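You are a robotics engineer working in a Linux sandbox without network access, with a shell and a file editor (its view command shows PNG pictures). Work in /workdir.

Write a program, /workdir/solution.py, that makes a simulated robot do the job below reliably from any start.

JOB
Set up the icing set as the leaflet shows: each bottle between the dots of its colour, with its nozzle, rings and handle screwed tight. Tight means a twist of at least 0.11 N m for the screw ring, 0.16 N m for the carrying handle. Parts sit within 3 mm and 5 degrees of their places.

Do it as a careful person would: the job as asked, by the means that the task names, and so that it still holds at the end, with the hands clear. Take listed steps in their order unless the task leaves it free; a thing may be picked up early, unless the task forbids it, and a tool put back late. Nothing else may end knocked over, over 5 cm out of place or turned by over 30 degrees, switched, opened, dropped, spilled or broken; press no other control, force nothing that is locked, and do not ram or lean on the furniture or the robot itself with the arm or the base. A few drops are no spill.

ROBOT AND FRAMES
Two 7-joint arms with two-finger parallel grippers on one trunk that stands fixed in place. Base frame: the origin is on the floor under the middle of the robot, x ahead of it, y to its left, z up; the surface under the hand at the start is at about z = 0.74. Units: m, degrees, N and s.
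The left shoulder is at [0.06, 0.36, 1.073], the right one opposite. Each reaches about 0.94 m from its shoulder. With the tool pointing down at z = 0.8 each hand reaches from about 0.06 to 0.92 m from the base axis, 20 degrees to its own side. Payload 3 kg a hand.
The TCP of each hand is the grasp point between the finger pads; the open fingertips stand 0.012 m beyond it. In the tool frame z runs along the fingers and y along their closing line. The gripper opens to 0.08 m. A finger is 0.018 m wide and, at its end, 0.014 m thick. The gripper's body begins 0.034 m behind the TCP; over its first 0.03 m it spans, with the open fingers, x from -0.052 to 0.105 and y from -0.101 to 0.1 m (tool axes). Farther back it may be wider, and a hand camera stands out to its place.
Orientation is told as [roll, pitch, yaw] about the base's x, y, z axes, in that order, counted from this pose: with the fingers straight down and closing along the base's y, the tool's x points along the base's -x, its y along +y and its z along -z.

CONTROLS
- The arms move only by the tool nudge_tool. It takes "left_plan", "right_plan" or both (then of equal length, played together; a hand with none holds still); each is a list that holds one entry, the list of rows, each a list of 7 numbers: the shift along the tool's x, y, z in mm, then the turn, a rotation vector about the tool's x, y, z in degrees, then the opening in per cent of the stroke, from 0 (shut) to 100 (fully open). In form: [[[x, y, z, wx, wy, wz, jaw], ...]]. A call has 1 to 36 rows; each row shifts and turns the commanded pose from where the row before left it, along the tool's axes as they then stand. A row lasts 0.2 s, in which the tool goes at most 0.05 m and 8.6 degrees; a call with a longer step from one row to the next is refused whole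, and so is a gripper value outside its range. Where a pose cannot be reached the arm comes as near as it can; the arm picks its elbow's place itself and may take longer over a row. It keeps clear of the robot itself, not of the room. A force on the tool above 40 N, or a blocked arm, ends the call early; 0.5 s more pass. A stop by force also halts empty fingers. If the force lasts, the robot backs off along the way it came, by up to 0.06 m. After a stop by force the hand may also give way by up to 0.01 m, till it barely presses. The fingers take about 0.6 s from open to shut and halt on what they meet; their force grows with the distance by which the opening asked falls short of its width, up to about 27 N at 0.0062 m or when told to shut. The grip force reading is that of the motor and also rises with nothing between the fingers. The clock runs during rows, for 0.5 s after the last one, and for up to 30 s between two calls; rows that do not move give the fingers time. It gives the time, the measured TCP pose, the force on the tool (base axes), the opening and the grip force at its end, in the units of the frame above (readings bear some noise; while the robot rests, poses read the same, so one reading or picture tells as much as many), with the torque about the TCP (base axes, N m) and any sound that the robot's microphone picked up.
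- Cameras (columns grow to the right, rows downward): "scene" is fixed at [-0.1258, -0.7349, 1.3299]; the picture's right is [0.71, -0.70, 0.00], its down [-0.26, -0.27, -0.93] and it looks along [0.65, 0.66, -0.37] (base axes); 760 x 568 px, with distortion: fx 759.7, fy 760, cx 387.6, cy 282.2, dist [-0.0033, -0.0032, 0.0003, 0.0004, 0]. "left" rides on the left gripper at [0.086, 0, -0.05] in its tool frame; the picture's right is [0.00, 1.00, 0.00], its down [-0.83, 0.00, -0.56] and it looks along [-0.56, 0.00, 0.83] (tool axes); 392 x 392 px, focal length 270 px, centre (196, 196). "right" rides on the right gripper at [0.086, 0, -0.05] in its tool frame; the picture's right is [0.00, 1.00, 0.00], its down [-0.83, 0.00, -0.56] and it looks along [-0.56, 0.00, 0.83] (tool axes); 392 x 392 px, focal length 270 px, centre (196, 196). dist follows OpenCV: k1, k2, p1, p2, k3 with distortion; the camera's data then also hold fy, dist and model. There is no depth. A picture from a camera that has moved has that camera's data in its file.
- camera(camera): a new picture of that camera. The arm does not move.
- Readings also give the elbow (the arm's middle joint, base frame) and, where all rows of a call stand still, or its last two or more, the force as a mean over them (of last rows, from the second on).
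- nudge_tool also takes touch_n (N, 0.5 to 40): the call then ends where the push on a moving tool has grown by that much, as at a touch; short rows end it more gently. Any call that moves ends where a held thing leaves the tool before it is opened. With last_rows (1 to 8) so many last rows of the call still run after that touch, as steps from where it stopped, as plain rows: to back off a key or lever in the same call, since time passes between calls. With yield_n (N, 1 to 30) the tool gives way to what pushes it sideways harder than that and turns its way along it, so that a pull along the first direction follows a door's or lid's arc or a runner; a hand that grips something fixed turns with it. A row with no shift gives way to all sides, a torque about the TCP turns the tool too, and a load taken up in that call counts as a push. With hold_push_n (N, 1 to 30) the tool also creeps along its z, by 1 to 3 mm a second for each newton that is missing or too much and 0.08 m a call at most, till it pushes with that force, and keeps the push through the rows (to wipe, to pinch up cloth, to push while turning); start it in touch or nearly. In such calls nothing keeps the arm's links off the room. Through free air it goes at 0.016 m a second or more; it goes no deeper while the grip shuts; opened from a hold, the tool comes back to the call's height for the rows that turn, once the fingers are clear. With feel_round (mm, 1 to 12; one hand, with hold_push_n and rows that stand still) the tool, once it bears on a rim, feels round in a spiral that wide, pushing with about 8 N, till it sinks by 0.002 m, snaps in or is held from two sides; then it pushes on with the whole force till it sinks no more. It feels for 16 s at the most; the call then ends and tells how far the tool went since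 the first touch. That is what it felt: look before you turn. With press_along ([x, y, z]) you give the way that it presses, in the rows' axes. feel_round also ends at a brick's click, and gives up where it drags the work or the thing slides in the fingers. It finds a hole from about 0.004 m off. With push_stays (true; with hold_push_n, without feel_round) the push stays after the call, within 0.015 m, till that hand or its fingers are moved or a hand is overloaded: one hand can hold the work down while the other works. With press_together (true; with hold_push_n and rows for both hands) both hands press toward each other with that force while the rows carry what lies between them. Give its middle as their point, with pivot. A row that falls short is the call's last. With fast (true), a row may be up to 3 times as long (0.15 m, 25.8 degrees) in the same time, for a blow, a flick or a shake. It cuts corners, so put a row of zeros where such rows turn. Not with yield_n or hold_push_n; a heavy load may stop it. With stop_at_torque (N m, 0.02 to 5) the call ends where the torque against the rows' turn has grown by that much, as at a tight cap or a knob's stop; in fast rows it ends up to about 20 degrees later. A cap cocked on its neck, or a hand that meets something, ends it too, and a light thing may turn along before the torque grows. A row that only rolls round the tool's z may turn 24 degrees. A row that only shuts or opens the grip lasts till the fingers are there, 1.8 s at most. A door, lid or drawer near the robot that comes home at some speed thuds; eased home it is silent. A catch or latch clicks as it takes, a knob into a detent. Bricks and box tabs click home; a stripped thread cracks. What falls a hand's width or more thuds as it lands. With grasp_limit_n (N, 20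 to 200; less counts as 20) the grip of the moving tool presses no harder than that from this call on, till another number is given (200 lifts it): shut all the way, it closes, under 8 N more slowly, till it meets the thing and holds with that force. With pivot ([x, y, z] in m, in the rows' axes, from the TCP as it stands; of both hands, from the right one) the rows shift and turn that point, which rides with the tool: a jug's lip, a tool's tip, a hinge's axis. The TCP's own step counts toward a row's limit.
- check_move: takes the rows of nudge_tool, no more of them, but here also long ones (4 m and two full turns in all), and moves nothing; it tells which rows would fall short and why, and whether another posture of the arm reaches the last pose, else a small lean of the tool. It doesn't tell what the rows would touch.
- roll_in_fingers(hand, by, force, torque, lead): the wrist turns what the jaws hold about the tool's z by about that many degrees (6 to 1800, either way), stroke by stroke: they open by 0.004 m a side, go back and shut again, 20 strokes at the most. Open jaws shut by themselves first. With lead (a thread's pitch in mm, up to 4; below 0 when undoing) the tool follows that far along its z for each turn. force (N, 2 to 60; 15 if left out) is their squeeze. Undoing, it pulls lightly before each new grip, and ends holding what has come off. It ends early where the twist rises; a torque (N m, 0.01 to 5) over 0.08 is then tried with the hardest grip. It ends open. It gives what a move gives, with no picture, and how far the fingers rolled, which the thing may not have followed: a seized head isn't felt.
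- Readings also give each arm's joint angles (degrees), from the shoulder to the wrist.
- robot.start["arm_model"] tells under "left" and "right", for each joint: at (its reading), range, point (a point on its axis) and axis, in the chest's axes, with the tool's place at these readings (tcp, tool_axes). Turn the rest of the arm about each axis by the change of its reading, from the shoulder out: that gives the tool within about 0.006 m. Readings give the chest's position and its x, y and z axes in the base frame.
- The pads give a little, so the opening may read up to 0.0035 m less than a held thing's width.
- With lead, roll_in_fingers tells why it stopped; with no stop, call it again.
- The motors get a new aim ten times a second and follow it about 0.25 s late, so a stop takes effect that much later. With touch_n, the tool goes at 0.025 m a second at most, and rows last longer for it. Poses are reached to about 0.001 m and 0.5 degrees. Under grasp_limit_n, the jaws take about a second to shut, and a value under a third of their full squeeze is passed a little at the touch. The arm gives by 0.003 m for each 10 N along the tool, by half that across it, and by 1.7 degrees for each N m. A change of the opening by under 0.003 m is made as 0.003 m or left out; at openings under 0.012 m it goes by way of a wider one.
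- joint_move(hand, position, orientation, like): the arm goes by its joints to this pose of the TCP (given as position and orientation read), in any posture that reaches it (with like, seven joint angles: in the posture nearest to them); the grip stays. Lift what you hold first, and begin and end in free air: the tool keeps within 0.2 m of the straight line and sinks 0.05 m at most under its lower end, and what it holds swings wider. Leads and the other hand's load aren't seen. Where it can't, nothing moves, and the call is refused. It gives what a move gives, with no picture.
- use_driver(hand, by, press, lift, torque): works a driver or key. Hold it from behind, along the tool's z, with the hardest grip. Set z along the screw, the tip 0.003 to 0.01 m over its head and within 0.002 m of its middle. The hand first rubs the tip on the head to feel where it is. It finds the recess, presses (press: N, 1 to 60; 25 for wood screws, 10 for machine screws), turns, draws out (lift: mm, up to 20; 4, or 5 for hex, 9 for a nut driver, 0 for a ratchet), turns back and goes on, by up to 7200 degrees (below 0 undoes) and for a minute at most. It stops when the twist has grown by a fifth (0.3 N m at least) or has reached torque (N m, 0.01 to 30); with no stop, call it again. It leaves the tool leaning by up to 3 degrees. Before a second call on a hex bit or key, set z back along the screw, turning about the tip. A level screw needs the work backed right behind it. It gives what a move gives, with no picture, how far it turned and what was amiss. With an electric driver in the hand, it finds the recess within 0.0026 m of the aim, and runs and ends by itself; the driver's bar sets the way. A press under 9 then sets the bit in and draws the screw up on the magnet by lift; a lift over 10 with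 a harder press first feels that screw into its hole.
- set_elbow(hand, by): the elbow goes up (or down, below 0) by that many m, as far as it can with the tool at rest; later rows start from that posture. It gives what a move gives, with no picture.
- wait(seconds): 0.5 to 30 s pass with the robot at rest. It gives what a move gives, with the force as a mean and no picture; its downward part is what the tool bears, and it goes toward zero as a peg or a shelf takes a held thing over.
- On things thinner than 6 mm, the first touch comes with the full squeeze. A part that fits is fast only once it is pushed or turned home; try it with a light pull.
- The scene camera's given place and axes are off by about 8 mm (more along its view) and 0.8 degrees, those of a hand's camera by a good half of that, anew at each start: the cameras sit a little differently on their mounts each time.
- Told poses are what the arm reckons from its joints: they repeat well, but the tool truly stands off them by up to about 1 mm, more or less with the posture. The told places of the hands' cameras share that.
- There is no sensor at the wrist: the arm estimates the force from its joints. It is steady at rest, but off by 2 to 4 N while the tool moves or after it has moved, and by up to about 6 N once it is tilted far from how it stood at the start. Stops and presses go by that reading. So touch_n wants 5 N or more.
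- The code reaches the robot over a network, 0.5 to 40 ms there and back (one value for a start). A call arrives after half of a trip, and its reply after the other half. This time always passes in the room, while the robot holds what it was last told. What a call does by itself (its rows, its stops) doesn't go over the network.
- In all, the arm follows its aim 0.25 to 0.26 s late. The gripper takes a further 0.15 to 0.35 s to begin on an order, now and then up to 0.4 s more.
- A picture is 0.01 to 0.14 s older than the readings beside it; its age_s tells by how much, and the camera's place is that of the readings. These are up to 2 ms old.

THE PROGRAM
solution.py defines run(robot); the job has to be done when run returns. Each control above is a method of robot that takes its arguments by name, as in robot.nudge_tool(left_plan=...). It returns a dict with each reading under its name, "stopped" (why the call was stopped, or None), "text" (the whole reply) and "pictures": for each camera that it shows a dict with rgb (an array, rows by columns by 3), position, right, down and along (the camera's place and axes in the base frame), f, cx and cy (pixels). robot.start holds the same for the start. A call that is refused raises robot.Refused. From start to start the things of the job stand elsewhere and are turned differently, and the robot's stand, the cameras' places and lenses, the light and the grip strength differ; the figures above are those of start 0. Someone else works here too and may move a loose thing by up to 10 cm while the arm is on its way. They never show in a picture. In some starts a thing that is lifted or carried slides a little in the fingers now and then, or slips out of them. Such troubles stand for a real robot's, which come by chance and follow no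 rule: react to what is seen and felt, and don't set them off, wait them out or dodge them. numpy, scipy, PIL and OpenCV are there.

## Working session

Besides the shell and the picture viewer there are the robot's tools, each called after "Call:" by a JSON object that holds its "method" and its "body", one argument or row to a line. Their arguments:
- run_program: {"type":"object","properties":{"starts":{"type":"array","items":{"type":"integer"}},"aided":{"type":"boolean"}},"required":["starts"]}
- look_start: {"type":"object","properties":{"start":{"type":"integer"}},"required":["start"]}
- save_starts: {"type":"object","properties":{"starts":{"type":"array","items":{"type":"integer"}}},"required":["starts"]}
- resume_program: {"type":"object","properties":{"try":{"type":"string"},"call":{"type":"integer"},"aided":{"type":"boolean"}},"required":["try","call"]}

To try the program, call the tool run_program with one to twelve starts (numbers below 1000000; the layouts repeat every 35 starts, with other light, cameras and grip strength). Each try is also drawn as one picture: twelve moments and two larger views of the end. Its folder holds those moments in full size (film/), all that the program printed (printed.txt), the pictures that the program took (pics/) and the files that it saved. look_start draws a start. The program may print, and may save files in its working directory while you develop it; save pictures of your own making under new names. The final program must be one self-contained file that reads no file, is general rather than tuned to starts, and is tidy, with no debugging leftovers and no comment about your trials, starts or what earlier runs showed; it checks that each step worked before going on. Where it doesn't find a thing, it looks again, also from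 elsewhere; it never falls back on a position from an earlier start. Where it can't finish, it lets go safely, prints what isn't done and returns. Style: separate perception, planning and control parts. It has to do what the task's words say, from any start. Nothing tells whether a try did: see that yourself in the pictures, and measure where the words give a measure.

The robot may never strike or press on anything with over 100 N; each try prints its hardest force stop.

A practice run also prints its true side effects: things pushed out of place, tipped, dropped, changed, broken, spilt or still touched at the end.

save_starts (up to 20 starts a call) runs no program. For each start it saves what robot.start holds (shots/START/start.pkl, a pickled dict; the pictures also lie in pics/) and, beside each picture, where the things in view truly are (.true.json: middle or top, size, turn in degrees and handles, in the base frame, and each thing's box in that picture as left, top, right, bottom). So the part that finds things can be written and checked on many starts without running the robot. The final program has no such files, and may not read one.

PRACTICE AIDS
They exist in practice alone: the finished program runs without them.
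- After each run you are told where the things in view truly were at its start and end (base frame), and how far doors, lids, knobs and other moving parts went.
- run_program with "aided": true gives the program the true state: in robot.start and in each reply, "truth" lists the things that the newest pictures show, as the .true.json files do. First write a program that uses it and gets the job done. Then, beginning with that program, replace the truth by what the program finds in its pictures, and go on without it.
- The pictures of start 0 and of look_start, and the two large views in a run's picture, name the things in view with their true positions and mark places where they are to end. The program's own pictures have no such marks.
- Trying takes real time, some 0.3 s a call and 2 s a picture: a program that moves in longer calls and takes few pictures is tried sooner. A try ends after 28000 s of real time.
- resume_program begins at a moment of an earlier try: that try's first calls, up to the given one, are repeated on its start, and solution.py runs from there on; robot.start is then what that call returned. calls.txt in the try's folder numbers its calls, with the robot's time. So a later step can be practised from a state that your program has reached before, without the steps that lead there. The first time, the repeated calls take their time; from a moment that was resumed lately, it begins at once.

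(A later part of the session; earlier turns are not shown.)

```bash
cd /workdir; ./S 19 | cut -c1-420
```

```text
## 019_start28

65.3 DROP pink bottle 0.141 f.35/92(56,e18) f.30/96(56,e17) f.35/91(56,e16) f.52/84(56,e4) f.32/83(56,e5) f.51/61(56,e6) f.32/146(56,e21) f.42/89(56,e17) !244.1 the pink bottle was not found. f.33/90(56,e17) f.51/84(56,e5) f.34/80(56,e5) f.34/92(56,e16) f.43/88(56,e17) !367.7 the pink bottle was not found. f.34/90(56,e17) elbow f.52/84(56,e4) f.33/92(56,e18) f.30/93(56,e19) f.43/89(56,e17) !454.2 the pink bottle was 
581.9 DROP green bottle 0.245 f.84/91(90,e1) f.72/89(90,e1) relay green bottle ok t2 138s !716.5 the force on the tool passed its limit at 40 put_aside elbow f.74/0(0,e1) f.76/0(0,e1) !803.6 the force on the tool passed its limit at 47 put_aside !831.5 the force on the tool passed its limit at 53 put_aside !859.6 the force on the tool passed its limit at 50 put_aside chocolate bottle FAILED t4 172s gold nozzle skippe
887.3 DROP blue nozzle 0.225 f.71/106(105,e1) f.65/105(105,e1) drag f.78/106(105,e1) f.68/105(105,e1) drag f.84/107(105,e2) f.68/106(105,e2) drag f.80/106(105,e1) f.71/106(105,e1) relay hand_over !1208.5 the arm was blocked put_aside elbow f.69/109(105,e1) f.72/105(105,e1) relay hand_over elbow blue nozzle ok t3 476s silver nozzle skipped t0 0s ring pink skipped t0 0s elbow 
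1368.9 DROP ring 0.118 f.86/0(0,e1) f.89/0(0,e1) ring green ok t2 75s ring chocolate skipped t0 0s 
1435.8 DROP handle 0.059 f.63/10(10,e1) f.70/10(10,e1) handle ok t2 84s
## 019_start29

60.7 DROP pink bottle 0.131 f.90/90(90,e1) relay f.86/90(90,e1) f.84/89(90,e0) relay WRIST elbow pink bottle ok t2 177s 
191.6 DROP green bottle 0.240 f.81/5(5,e1) f.87/5(5,e1) elbow green bottle ok t2 86s !279.2 the held thing left the tool f.82/0(0,e1) f.77/0(0,e1) chocolate bottle ok t2 55s elbow 
337.9 DROP gold nozzle 0.075 f.68/105(105,e1) f.73/106(105,e1) drag f.71/107(105,e1) f.73/104(105,e1) relay hand_over elbow !502.3 the fingers did not close on the gold nozzle elbow f.88/0(0,e0) f.92/0(0,e1) elbow gold nozzle ok t3 232s elbow 
568.4 DROP blue nozzle 0.171 f.83/106(105,e1) f.79/105(105,e1) relay 
642.1 DROP handle 0.113 f.88/0(0,e1) f.86/0(0,e1) relay hand_over blue nozzle ok t3 242s elbow 
876.7 DROP ring 0.131 f.88/0(0,e2) elbow f.80/0(0,e1) ring green ok t2 93s 
962.9 DROP ring 0.181 f.91/0(0,e1) f.90/0(0,e1) ring chocolate ok t2 84s
## 019_start30

116.7 DROP chocolate bottle 0.088 f.87/0(0,e1) f.84/0(0,e1) chocolate bottle ok t2 57s 
176.8 DROP gold nozzle 0.072 f.72/108(105,e1) elbow f.77/106(105,e0) !201.3 no way was found to take the gold nozzle. f.70/106(105,e1) f.78/105(105,e1) !246.2 no way was found to take the gold nozzle. f.69/105(105,e1) f.77/106(105,e0) !287.0 no way was found to take the gold nozzle. f.70/106(105,e1) f.77/105(105,e0) gold nozzle FAILED t4 175s relay 
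374.6 DROP handle 0.227 f.84/0(0,e1) f.83/0(0,e1) elbow 
437.5 DROP silver nozzle 0.212 f.80/0(0,e1) f.73/0(0,e1) elbow silver nozzle ok t3 160s ring pink skipped t0 0s elbow 
569.8 DROP ring 0.066 elbow f.88/0(0,e1) f.92/0(0,e1) ring chocolate ok t2 66s elbow
## 019_start31
elbow 
90.7 DROP green bottle 0.219 f.87/0(0,e1) f.85/0(0,e1) green bottle ok t2 62s 
182.3 DROP gold nozzle 0.214 f.78/108(105,e2) f.76/106(105,e1) drag f.71/103(105,e1) f.80/106(105,e1) relay f.80/106(105,e0) f.68/105(105,e1) relay hand_over gold nozzle ok t2 215s 
395.1 DROP blue nozzle 0.077 f.92/0(0,e0) f.89/0(0,e1) blue nozzle ok t2 58s 
453.1 DROP silver nozzle 0.075 f.46/104(106,e11) f.38/106(106,e8) f.61/0(106,e325) f.47/0(106,e325) f.68/106(106,e0) relay 
588.4 DROP handle 0.169 f.85/0(0,e1) f.87/0(0,e1) relay hand_over elbow silver nozzle ok t3 262s 
711.2 DROP ring 0.182 f.79/87(90,e2) f.85/91(90,e2) elbow drag f.84/180(180,e2) f.71/180(180,e2) relay hand_over elbow ring pink ok t2 198s relay elbow !938.8 the fingers did not close on the ring. f.88/0(0,e1) f.83/0(0,e1) elbow !977.6 the held thing left the tool f.74/91(90,e1) f.75/91(90,e1) ring green ok t3 138s relay f.83/180(180,e3) f.77/180(180,e2) relay hand_over !1119.8 the right arm fell short. put_aside WR
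## 019_start32

68.4 DROP pink bottle 0.066 f.93/90(90,e1) f.92/90(90,e1) relay elbow f.82/90(90,e1) f.80/89(90,e1) relay !185.5 the caddy was not where it had been. put_aside elbow pink bottle ok t3 252s 
270.1 DROP green bottle 0.095 f.86/0(0,e1) f.83/0(0,e2) green bottle ok t2 68s 
360.5 DROP gold nozzle 0.065 f.52/104(105,e1) f.72/106(105,e1) relay elbow hand_over elbow gold nozzle ok t2 133s 
514.6 DROP silver nozzle 0.239 f.57/108(105,e3) f.72/104(105,e1) relay elbow hand_over elbow !602.8 the held thing left the tool f.61/105(105,e1) f.60/104(105,e1) relay elbow hand_over elbow silver nozzle ok t3 229s 
738.6 DROP ring 0.235 f.72/90(90,e1) f.76/92(90,e1) !786.4 no way was found to take the ring. f.37/88(90,e7) f.64/88(90,e1) f.75/91(90,e1) !843.8 no way was found to take the ring. f.35/86(0,e177) f.35/0(90,e73) f.44/82(90,e36) f.47/0(90,e71) f.69/91(90,e1) f.71/92(90,e1) !968.0 no way was found to take the ring. f.39/88(90,e6) f.35/0(90,e73) f.41/91(0,e9) f.48/0(90,e71) f.61/88(90,e3) f.72/92(90,e1) ring pink FAILED
1121.5 DROP ring 0.219 f.89/0(0,e1) f.84/0(0,e1) ring green ok t2 91s 
1203.0 DROP ring 0.245 f.90/0(0,e1) f.95/0(0,e1) relay elbow ring chocolate ok t2 130s 
1329.7 DROP handle 0.082 f.69/15(15,e1) f.67/15(15,e1) relay elbow !1421.7 the left arm fell short. put_aside !1452.5 the left arm fell short. put_aside !1483.4 the left arm fell short. put_aside handle FAILED t4 185s
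## 019_start34

108.8 DROP chocolate bottle 0.139 f.80/0(0,e1) f.83/0(0,e1) chocolate bottle ok t2 58s 
165.0 DROP gold nozzle 0.079 f.59/57(69,e2) f.65/61(69,e2) relay f.77/105(105,e1) f.84/105(105,e1) relay elbow hand_over elbow gold nozzle ok t2 182s 
369.1 DROP silver nozzle 0.162 f.82/0(0,e2) f.85/0(0,e2) silver nozzle ok t2 62s 
430.5 DROP ring 0.119 f.94/0(0,e1) f.91/0(0,e1) ring pink ok t2 64s elbow 
501.6 DROP ring 0.218 f.92/0(0,e1) f.78/0(0,e1) drag f.73/90(90,e2) f.70/91(90,e2) relay f.73/90(90,e1) f.67/91(90,e1) relay f.79/89(90,e2) f.67/91(90,e1) relay f.75/90(90,e1) f.75/91(90,e1) relay f.76/90(90,e2) f.78/92(90,e2) relay elbow f.83/180(180,e2) f.77/176(180,e3) relay hand_over elbow ring green ok t2 516s 
1010.2 DROP ring 0.081 f.90/0(0,e0) f.90/0(0,e1) elbow ring chocolate ok t2 58s
```

```bash
cd /workdir; grep -v "refit\|caddy sup\|DUMP\| view " runs/019_start31/log.txt | awk '$1>=1085 && $1<=1165' | sed -e "s/'//g" -e 's/, /,/g' -e 's/  */ /g' | cut -c1-210 | head -40
```

```text
1097.0 #485 nudge l 12 [0.3403,0.4702,1.08] [-0.0,-0.0,0.0] F [-0.1,0.6,-0.2] op 0.08 j21,-58,-36,156,-30,78,7 
1101.8 #486 nudge r 21 [0.4438,0.161,0.8546] [-0.0,0.0,98.0] F [0.2,-0.8,0.9] op 0.0498 j32,36,24,105,-20,44,-32 
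1103.2 #488 nudge r 3 [0.4441,0.1605,0.7943] [-1.0,0.0,95.0] F [-0.3,-1.2,1.8] op 0.0468 j35,42,20,104,-23,38,-27 
1106.6 #489 nudge r 14 {touch_n: 12} [0.4452,0.1602,0.7539] [-1.0,0.0,95.0] F [-0.2,-3.4,0.5] op 0.0468 j36,47,18,102,-25,35,-26 
1108.3 #490 nudge r 1 [0.4448,0.1604,0.7537] [-1.0,0.0,95.0] F [0.2,-3.4,1.6] op 0.0326 j36,47,18,102,-25,35,-26 
1109.4 #491 nudge r 3 [0.4446,0.1604,0.7837] [-1.0,0.0,95.0] F [0.7,-1.3,0.6] op 0.0326 j35,43,20,103,-24,37,-27 
1109.4 -- hand_over
1117.9 #492 nudge r 36 [0.5127,-0.0722,0.9728] [102.0,42.0,-12.0] F [0.2,-5.6,3.6] op 0.0326 j-60,99,62,135,-90,-24,106 
1118.8 #493 nudge r 4 [0.5142,-0.0814,0.976] [109.0,47.0,-6.0] F [0.2,-4.6,6.5] op 0.0326 j-57,95,60,132,-95,-33,119 
1119.8 #494 nudge r 2 [0.5144,-0.081,0.976] [109.0,47.0,-6.0] F [0.0,-5.1,6.1] op 0.0326 j-56,95,60,132,-95,-33,118 
1119.8 PRINT Setback: the right arm fell short.
1120.5 #495 nudge r 1 [0.5144,-0.081,0.976] [109.0,47.0,-6.0] F [0.0,-5.0,6.0] op 0.0326 j-56,95,60,132,-95,-33,118 
1120.5 -- put_aside
1120.5 == set_down
1120.5 WRIST off right 145
1121.5 #496 set_e r {by: 0.15} [0.5144,-0.081,0.976] [109.0,47.0,-6.0] F [0.0,-5.1,6.0] op 0.0326 j-56,95,60,132,-95,-33,118 E[0.29,-0.58,1.0] 
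1122.7 #497 nudge r 3 [0.5143,-0.0806,1.0008] [109.0,47.0,-6.0] F [0.2,-6.7,5.1] op 0.0326 j-58,94,63,135,-91,-31,116 
1122.7 PRINT Setback: it found no way there; nothing moved.
1123.4 #499 nudge r 1 [0.5143,-0.0806,1.0005] [109.0,47.0,-6.0] F [0.1,-6.7,5.1] op 0.0326 j-58,94,63,135,-91,-31,116 
1123.4 -- put_aside
1123.4 == set_down
1123.4 WRIST off right 141
1124.4 #500 set_e r {by: 0.15} [0.5143,-0.0805,1.0005] [109.0,47.0,-6.0] F [0.1,-6.3,4.9] op 0.0326 j-57,93,62,135,-90,-32,116 E[0.29,-0.58,1.02] 
1124.4 PRINT Setback: it found no way there; nothing moved.
1124.4 == screw_ring chocolate
1124.4 -- inspect ring
1124.4 WRIST off right 141
1125.3 #502 set_e r {by: 0.15} [0.5143,-0.0806,1.0005] [109.0,47.0,-6.0] F [0.2,-6.3,4.9] op 0.0326 j-57,93,62,135,-90,-32,116 E[0.29,-0.58,1.02] 
1125.3 PRINT Setback: it found no way there; nothing moved.
1126.1 #504 nudge r 1 [0.5143,-0.0806,1.0006] [109.0,47.0,-6.0] F [0.2,-6.3,4.9] op 0.0326 j-57,93,62,135,-90,-32,116 
1126.1 -- put_aside
1126.1 == set_down
1126.1 WRIST off right 140
1127.0 #505 set_e r {by: 0.15} [0.5143,-0.0806,1.0006] [109.0,47.0,-6.0] F [0.2,-6.3,4.9] op 0.0326 j-57,93,62,135,-90,-32,116 E[0.29,-0.58,1.02] 
1127.0 PRINT Setback: it found no way there; nothing moved.
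1127.8 #507 nudge r 1 [0.5143,-0.0806,1.0006] [109.0,47.0,-6.0] F [0.2,-6.2,4.9] op 0.0326 j-57,93,62,135,-90,-32,116 
1127.8 -- put_aside
1127.8 == set_down
1127.8 WRIST off right 140
1128.8 #508 set_e r {by: 0.15} [0.5143,-0.0806,1.0006] [109.0,47.0,-6.0] F [0.2,-6.3,4.9] op 0.0326 j-57,93,62,135,-90,-32,116 E[0.29,-0.58,1.02] 
```

```bash
cd /workdir; cat > J <<'E'
#!/bin/bash
grep -v "refit\|caddy sup\|DUMP\| view " /workdir/runs/$(printf %03d $1)_start$2/log.txt | awk -v a=$3 -v b=$4 '$1>=a && $1<=b' | sed -e "s/'//g" -e 's/, /,/g' -e 's/  */ /g' -e 's/ F \[[^]]*\]//' -e 's/\.0\([],]\)/\1/g' | cut -c1-${5:-170}
E
chmod +x J; ./J 19 32 1385 1440; echo; ./J 19 28 1180 1215
```

```text
1389.9 #578 nudge r 28 [0.4201,-0.0197,0.9102] [-0,-10,150] op 0.0307 j-37,32,77,134,-32,46,-87 
1389.9 TRUE carrying handle [0.421,-0.02,0.85] yaw 71.0 tilt 0 was [0.783,-0.189,0.826]
1389.9 TRUE nozzle rack [0.467,-0.118,0.753] yaw 24.0 tilt 0 was [0.728,-0.109,0.753]
1389.9 held handle 156 sup 0.83 base moved [0.9,-0.1,0.1] turn [-0.1,0,0.1] at [0.4209,-0.0198,0.8498] tilt 0.1 err [-0.1,0.2,-0.2] tilt 0
1390.8 #580 nudge r 1 [0.4191,-0.0193,0.9055] [-0,-10,150] op 0.0307 j-36,33,76,134,-32,45,-87 
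1394.2 #581 nudge r 15 {touch_n: 6} [0.4191,-0.0193,0.8704] [-0,-10,150] op 0.0307 j-30,35,68,134,-36,42,-85 STOP stopped in row 14 (right hand): TOUCH 
1395.3 #582 nudge r 1 [0.4191,-0.0193,0.8704] [-0,-10,150] op 0.0496 j-30,35,68,134,-36,42,-85 
1396.7 #583 nudge r 4 [0.4339,-0.0282,0.9688] [-0,-10,150] op 0.0496 j-47,30,88,132,-26,54,-91 
1396.7 plan handle 0.4s (left,cost 0.04,[0.131,0,0.05,0],[0.42,-0.02,0.871],[0.44,-0,32.45,43.3],[0.617,0.096,0.911],[0.53,0,44.93,44.61])
1396.7 -- take handle
1398.1 #584 set_e r {by: 0.15} [0.4338,-0.0284,0.9691] [-0,-10,150] op 0.0496 j-44,12,83,133,-3,49,-108 E[0.17,-0.35,1.38] 
1403.1 #585 nudge r 22 [0.3408,-0.4711,1.0802] [0,-0,0] op 0.0496 j-143,70,135,154,-42,88,19 
1406.9 #586 nudge l 15 [0.4182,-0.021,0.9708] [-0,0,-90] op 0.0502 j40,3,6,130,-1,47,-43 
1406.9 TRUE carrying handle [0.419,-0.019,0.81] yaw 71.0 tilt 0 was [0.421,-0.02,0.85]
1408.1 #588 nudge l 3 [0.418,-0.0194,0.9098] [-0,0,-90] op 0.0502 j40,10,6,133,-2,38,-42 
1411.4 #589 nudge l 14 {touch_n: 12} [0.4183,-0.0194,0.8688] [-0,0,-90] op 0.0502 j40,15,6,133,-3,32,-41 
1413.1 #590 nudge l 1 [0.4182,-0.0194,0.8689] [-0,0,-90] op 0.0307 j40,15,6,133,-3,32,-41 
1414.2 #591 nudge l 3 [0.4176,-0.0193,0.8993] [-0,0,-90] op 0.0307 j40,11,7,133,-2,37,-41 
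1414.2 -- insert
1419.8 #592 nudge l 23 [0.6186,0.0943,0.9361] [0,0,-70] op 0.0307 j30,21,-4,111,2,48,-46 
1420.7 #593 nudge l 2 [0.6187,0.0942,0.9361] [0,0,-70] op 0.0307 j30,21,-4,111,2,48,-46 
1421.7 #594 nudge l 2 [0.6185,0.0947,0.9361] [0,-0,-70] op 0.0307 j30,21,-4,111,2,48,-46 
1421.7 PRINT Setback: the left arm fell short.
1422.4 #595 nudge l 1 [0.6184,0.0946,0.936] [0,-0,-70] op 0.0307 j30,21,-4,111,2,48,-46 
1422.4 -- put_aside
1422.4 == set_down
1428.1 #596 nudge l 23 [0.4166,-0.0183,0.8999] [-0,0,-90] op 0.0307 j39,11,8,133,-3,37,-42 
1429.1 #597 nudge l 2 [0.4168,-0.0185,0.9004] [-0,0,-90] op 0.0307 j39,11,8,133,-3,37,-42 
1430.0 #598 nudge l 2 [0.4201,-0.0195,0.9102] [0,0,-90] op 0.0307 j39,10,8,132,-2,38,-42 
1430.0 TRUE carrying handle [0.421,-0.019,0.851] yaw 67.0 tilt 0 was [0.419,-0.019,0.81]
1430.0 held handle 158 sup 0.85 base moved [-0,-0.1,-0.7] turn [0.3,0.4,-0.1] at [0.4204,-0.02,0.8506] tilt 0.5 err [-0.6,-1,-0.4] tilt 0
1430.9 #600 nudge l 1 [0.4191,-0.0189,0.9045] [0,-0,-90] op 0.0307 j38,10,8,133,-2,36,-42 
1434.3 #601 nudge l 15 {touch_n: 6} [0.4195,-0.0193,0.8692] [0,-0,-90] op 0.0307 j42,15,4,133,-2,32,-42 STOP stopped in row 14 (left hand): TOUCH 
1435.4 #602 nudge l 1 [0.4195,-0.0193,0.8691] [0,-0,-90] op 0.0496 j42,15,4,133,-2,32,-42 
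1436.8 #603 nudge l 4 [0.4197,-0.0187,0.9691] [0,-0,-90] op 0.0496 j41,3,6,131,-0,45,-44 
1436.8 == screw_handle
1436.8 plan handle 0.2s (left,cost 0.04,[0.131,0,0.05,0],[0.42,-0.02,0.871],[0.44,0,32.45,44.39],[0.617,0.096,0.911],[0.53,0,44.93,44.61])
1436.8 -- take handle
1437.7 #604 nudge l 1 [0.4199,-0.0204,0.9706] [0,0,-91] op 0.0496 j41,4,6,130,-1,47,-43 
1437.7 TRUE carrying handle [0.42,-0.02,0.81] yaw 67.0 tilt 0 was [0.421,-0.019,0.851]
1438.9 #606 nudge l 3 [0.4191,-0.0211,0.9098] [0,0,-91] op 0.0496 j41,10,6,132,-2,38,-42 

1185.1 #443 nudge r 19 [0.3384,-0.4698,1.0782] [0,0,0] op 0.0475 j0,-50,-20,158,-16,71,-7 {stops so far: 4,the hardest at 53 N}
1190.2 #444 nudge l 22 [0.5841,-0.1425,0.844] [0,30,-149] op 0.0498 j18,56,43,83,-74,68,-62 {stops so far: 4,the hardest at 53 N}
1191.6 #446 nudge l 3 [0.6091,-0.1272,0.7936] [0,32,-148] op 0.0369 j20,62,40,79,-79,66,-61 {stops so far: 4,the hardest at 53 N}
1195.2 #447 nudge l 15 {touch_n: 12} [0.6285,-0.1151,0.756] [0,32,-148] op 0.0369 j20,66,37,75,-80,63,-61 {stops so far: 4,the hardest at 53 N}
1196.1 #448 nudge l 1 [0.6285,-0.1152,0.7562] [0,32,-148] op 0.0224 j20,66,37,75,-80,63,-61 {stops so far: 4,the hardest at 53 N}
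1197.2 #449 nudge l 3 [0.6292,-0.1152,0.7865] [0,32,-148] op 0.0224 j18,64,40,77,-80,65,-62 {stops so far: 4,the hardest at 53 N}
1197.2 -- hand_over
1205.5 #450 nudge l 36 [0.5596,0.0217,0.9078] [-52,24,7] op 0.0224 j-46,67,72,125,-13,25,38 {stops so far: 4,the hardest at 53 N}
1208.5 #451 nudge l 18 [0.5427,0.0393,0.9173] [-47,67,26] op 0.0224 j-53,76,74,126,7,33,58 STOP stopped in row 9 (left hand): the arm was blocked; the commanded pose is n
1208.5 PRINT Setback: stopped in row 9 (left hand): the arm was blocked; the commanded pose is now the measured one.
1209.2 #452 nudge l 1 [0.5428,0.0395,0.9174] [-47,67,26] op 0.0224 j-53,76,74,126,7,33,58 {stops so far: 5,the hardest at 53 N}
1209.2 -- put_aside
1209.2 == set_down
1211.2 #453 set_e l {by: 0.15} [0.5425,0.0392,0.9182] [-47,67,26] op 0.0224 j-32,40,52,121,59,53,25 E[0.3,0.43,1.28] {stops so far: 5,the hardest at 53 N}
```

```bash
cd /workdir && wc -l src/* && cat build.sh && cat L J S
```

```text
   134 src/p0_head.py
   122 src/p1_view.py
   114 src/p2_shapes.py
    72 src/p3_fit.py
   125 src/p4_caddy.py
   455 src/p5_find.py
   474 src/p6_plan.py
   698 src/p7_ctrl.py
  2194 total
#!/bin/bash
cd /workdir; cat src/p*.py > solution.py
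if [ "$1" != final ]; then cat dev/tail.py >> solution.py; [ -n "$1" ] && cat dev/$1 >> solution.py; fi
python -c "compile(open('/workdir/solution.py').read(),'s','exec')" && wc -l solution.py
#!/bin/bash
# L run start t0 t1 [width]
awk -v a=${3:-0} -v b=${4:-99999} '$1>=a && $1<=b' /workdir/runs/$(printf %03d $1)_start$2/log.txt | grep -v "  #[0-9]* view" | sed -e 's/ j[-0-9,]* / /' -e "s/'//g" -e "s/{head pan.*//" -e 's/, /,/g' -e 's/  */ /g' | cut -c1-${5:-190}
#!/bin/bash
grep -v "refit\|caddy sup\|DUMP\| view " /workdir/runs/$(printf %03d $1)_start$2/log.txt | awk -v a=$3 -v b=$4 '$1>=a && $1<=b' | sed -e "s/'//g" -e 's/, /,/g' -e 's/  */ /g' -e 's/ F \[[^]]*\]//' -e 's/\.0\([],]\)/\1/g' | cut -c1-${5:-170}
#!/bin/bash
# S run : short story of every start of a run
for d in /workdir/runs/$(printf %03d $1)_start*; do [ -n "$2" ] && [ "${d##*start}" != "$2" ] && continue; echo "## ${d##*/}"; python3 - $d <<'P'
import sys,re
out=[];last=None
for l in open(sys.argv[1]+'/log.txt'):
    t=l[:6].strip(); r=l[7:].strip(); s=None
    if r.startswith('DROP'): s='\n'+t+' '+r[:r.index(' at')].replace('after ',''); wait=r.split()[-7] if 0 else None
    elif r.startswith('STEP'): s=r[5:].replace('tries ','t') if not re.search(r'ok tries [01] ',r) else None
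    elif r.startswith('PRINT Setback') and 'dropped' not in r: s='!'+t+' '+re.sub(r'stopped in row \d+ \(\w+ hand\): |; the commanded.*','',r[15:])[:44]
    elif re.match(r'(--|==) (relay|drag|hand_over|put_aside|resume)',r): s=r.split()[1]
    elif r.startswith('find') and float(t)>40:
        m=re.search(r'\| (\S+) at .*? tilt (\S+)(?: err (\[.*?\]) tilt (\d+))?',r)
        s='f:none' if not m else 'f%s/%.0f(%s,e%.0f)'%(m[1][1:],float(m[2]),m[4],sum(x*x for x in eval(m[3] or '[0]'))**.5)
    elif 'Traceback' in r or 'set_e' in r or 'WRIST' in r: s=r[:5] if 'set_e' not in r else 'elbow'
    if s and s!=last: out.append(s); last=s
print(' '.join(out))
P
done
```

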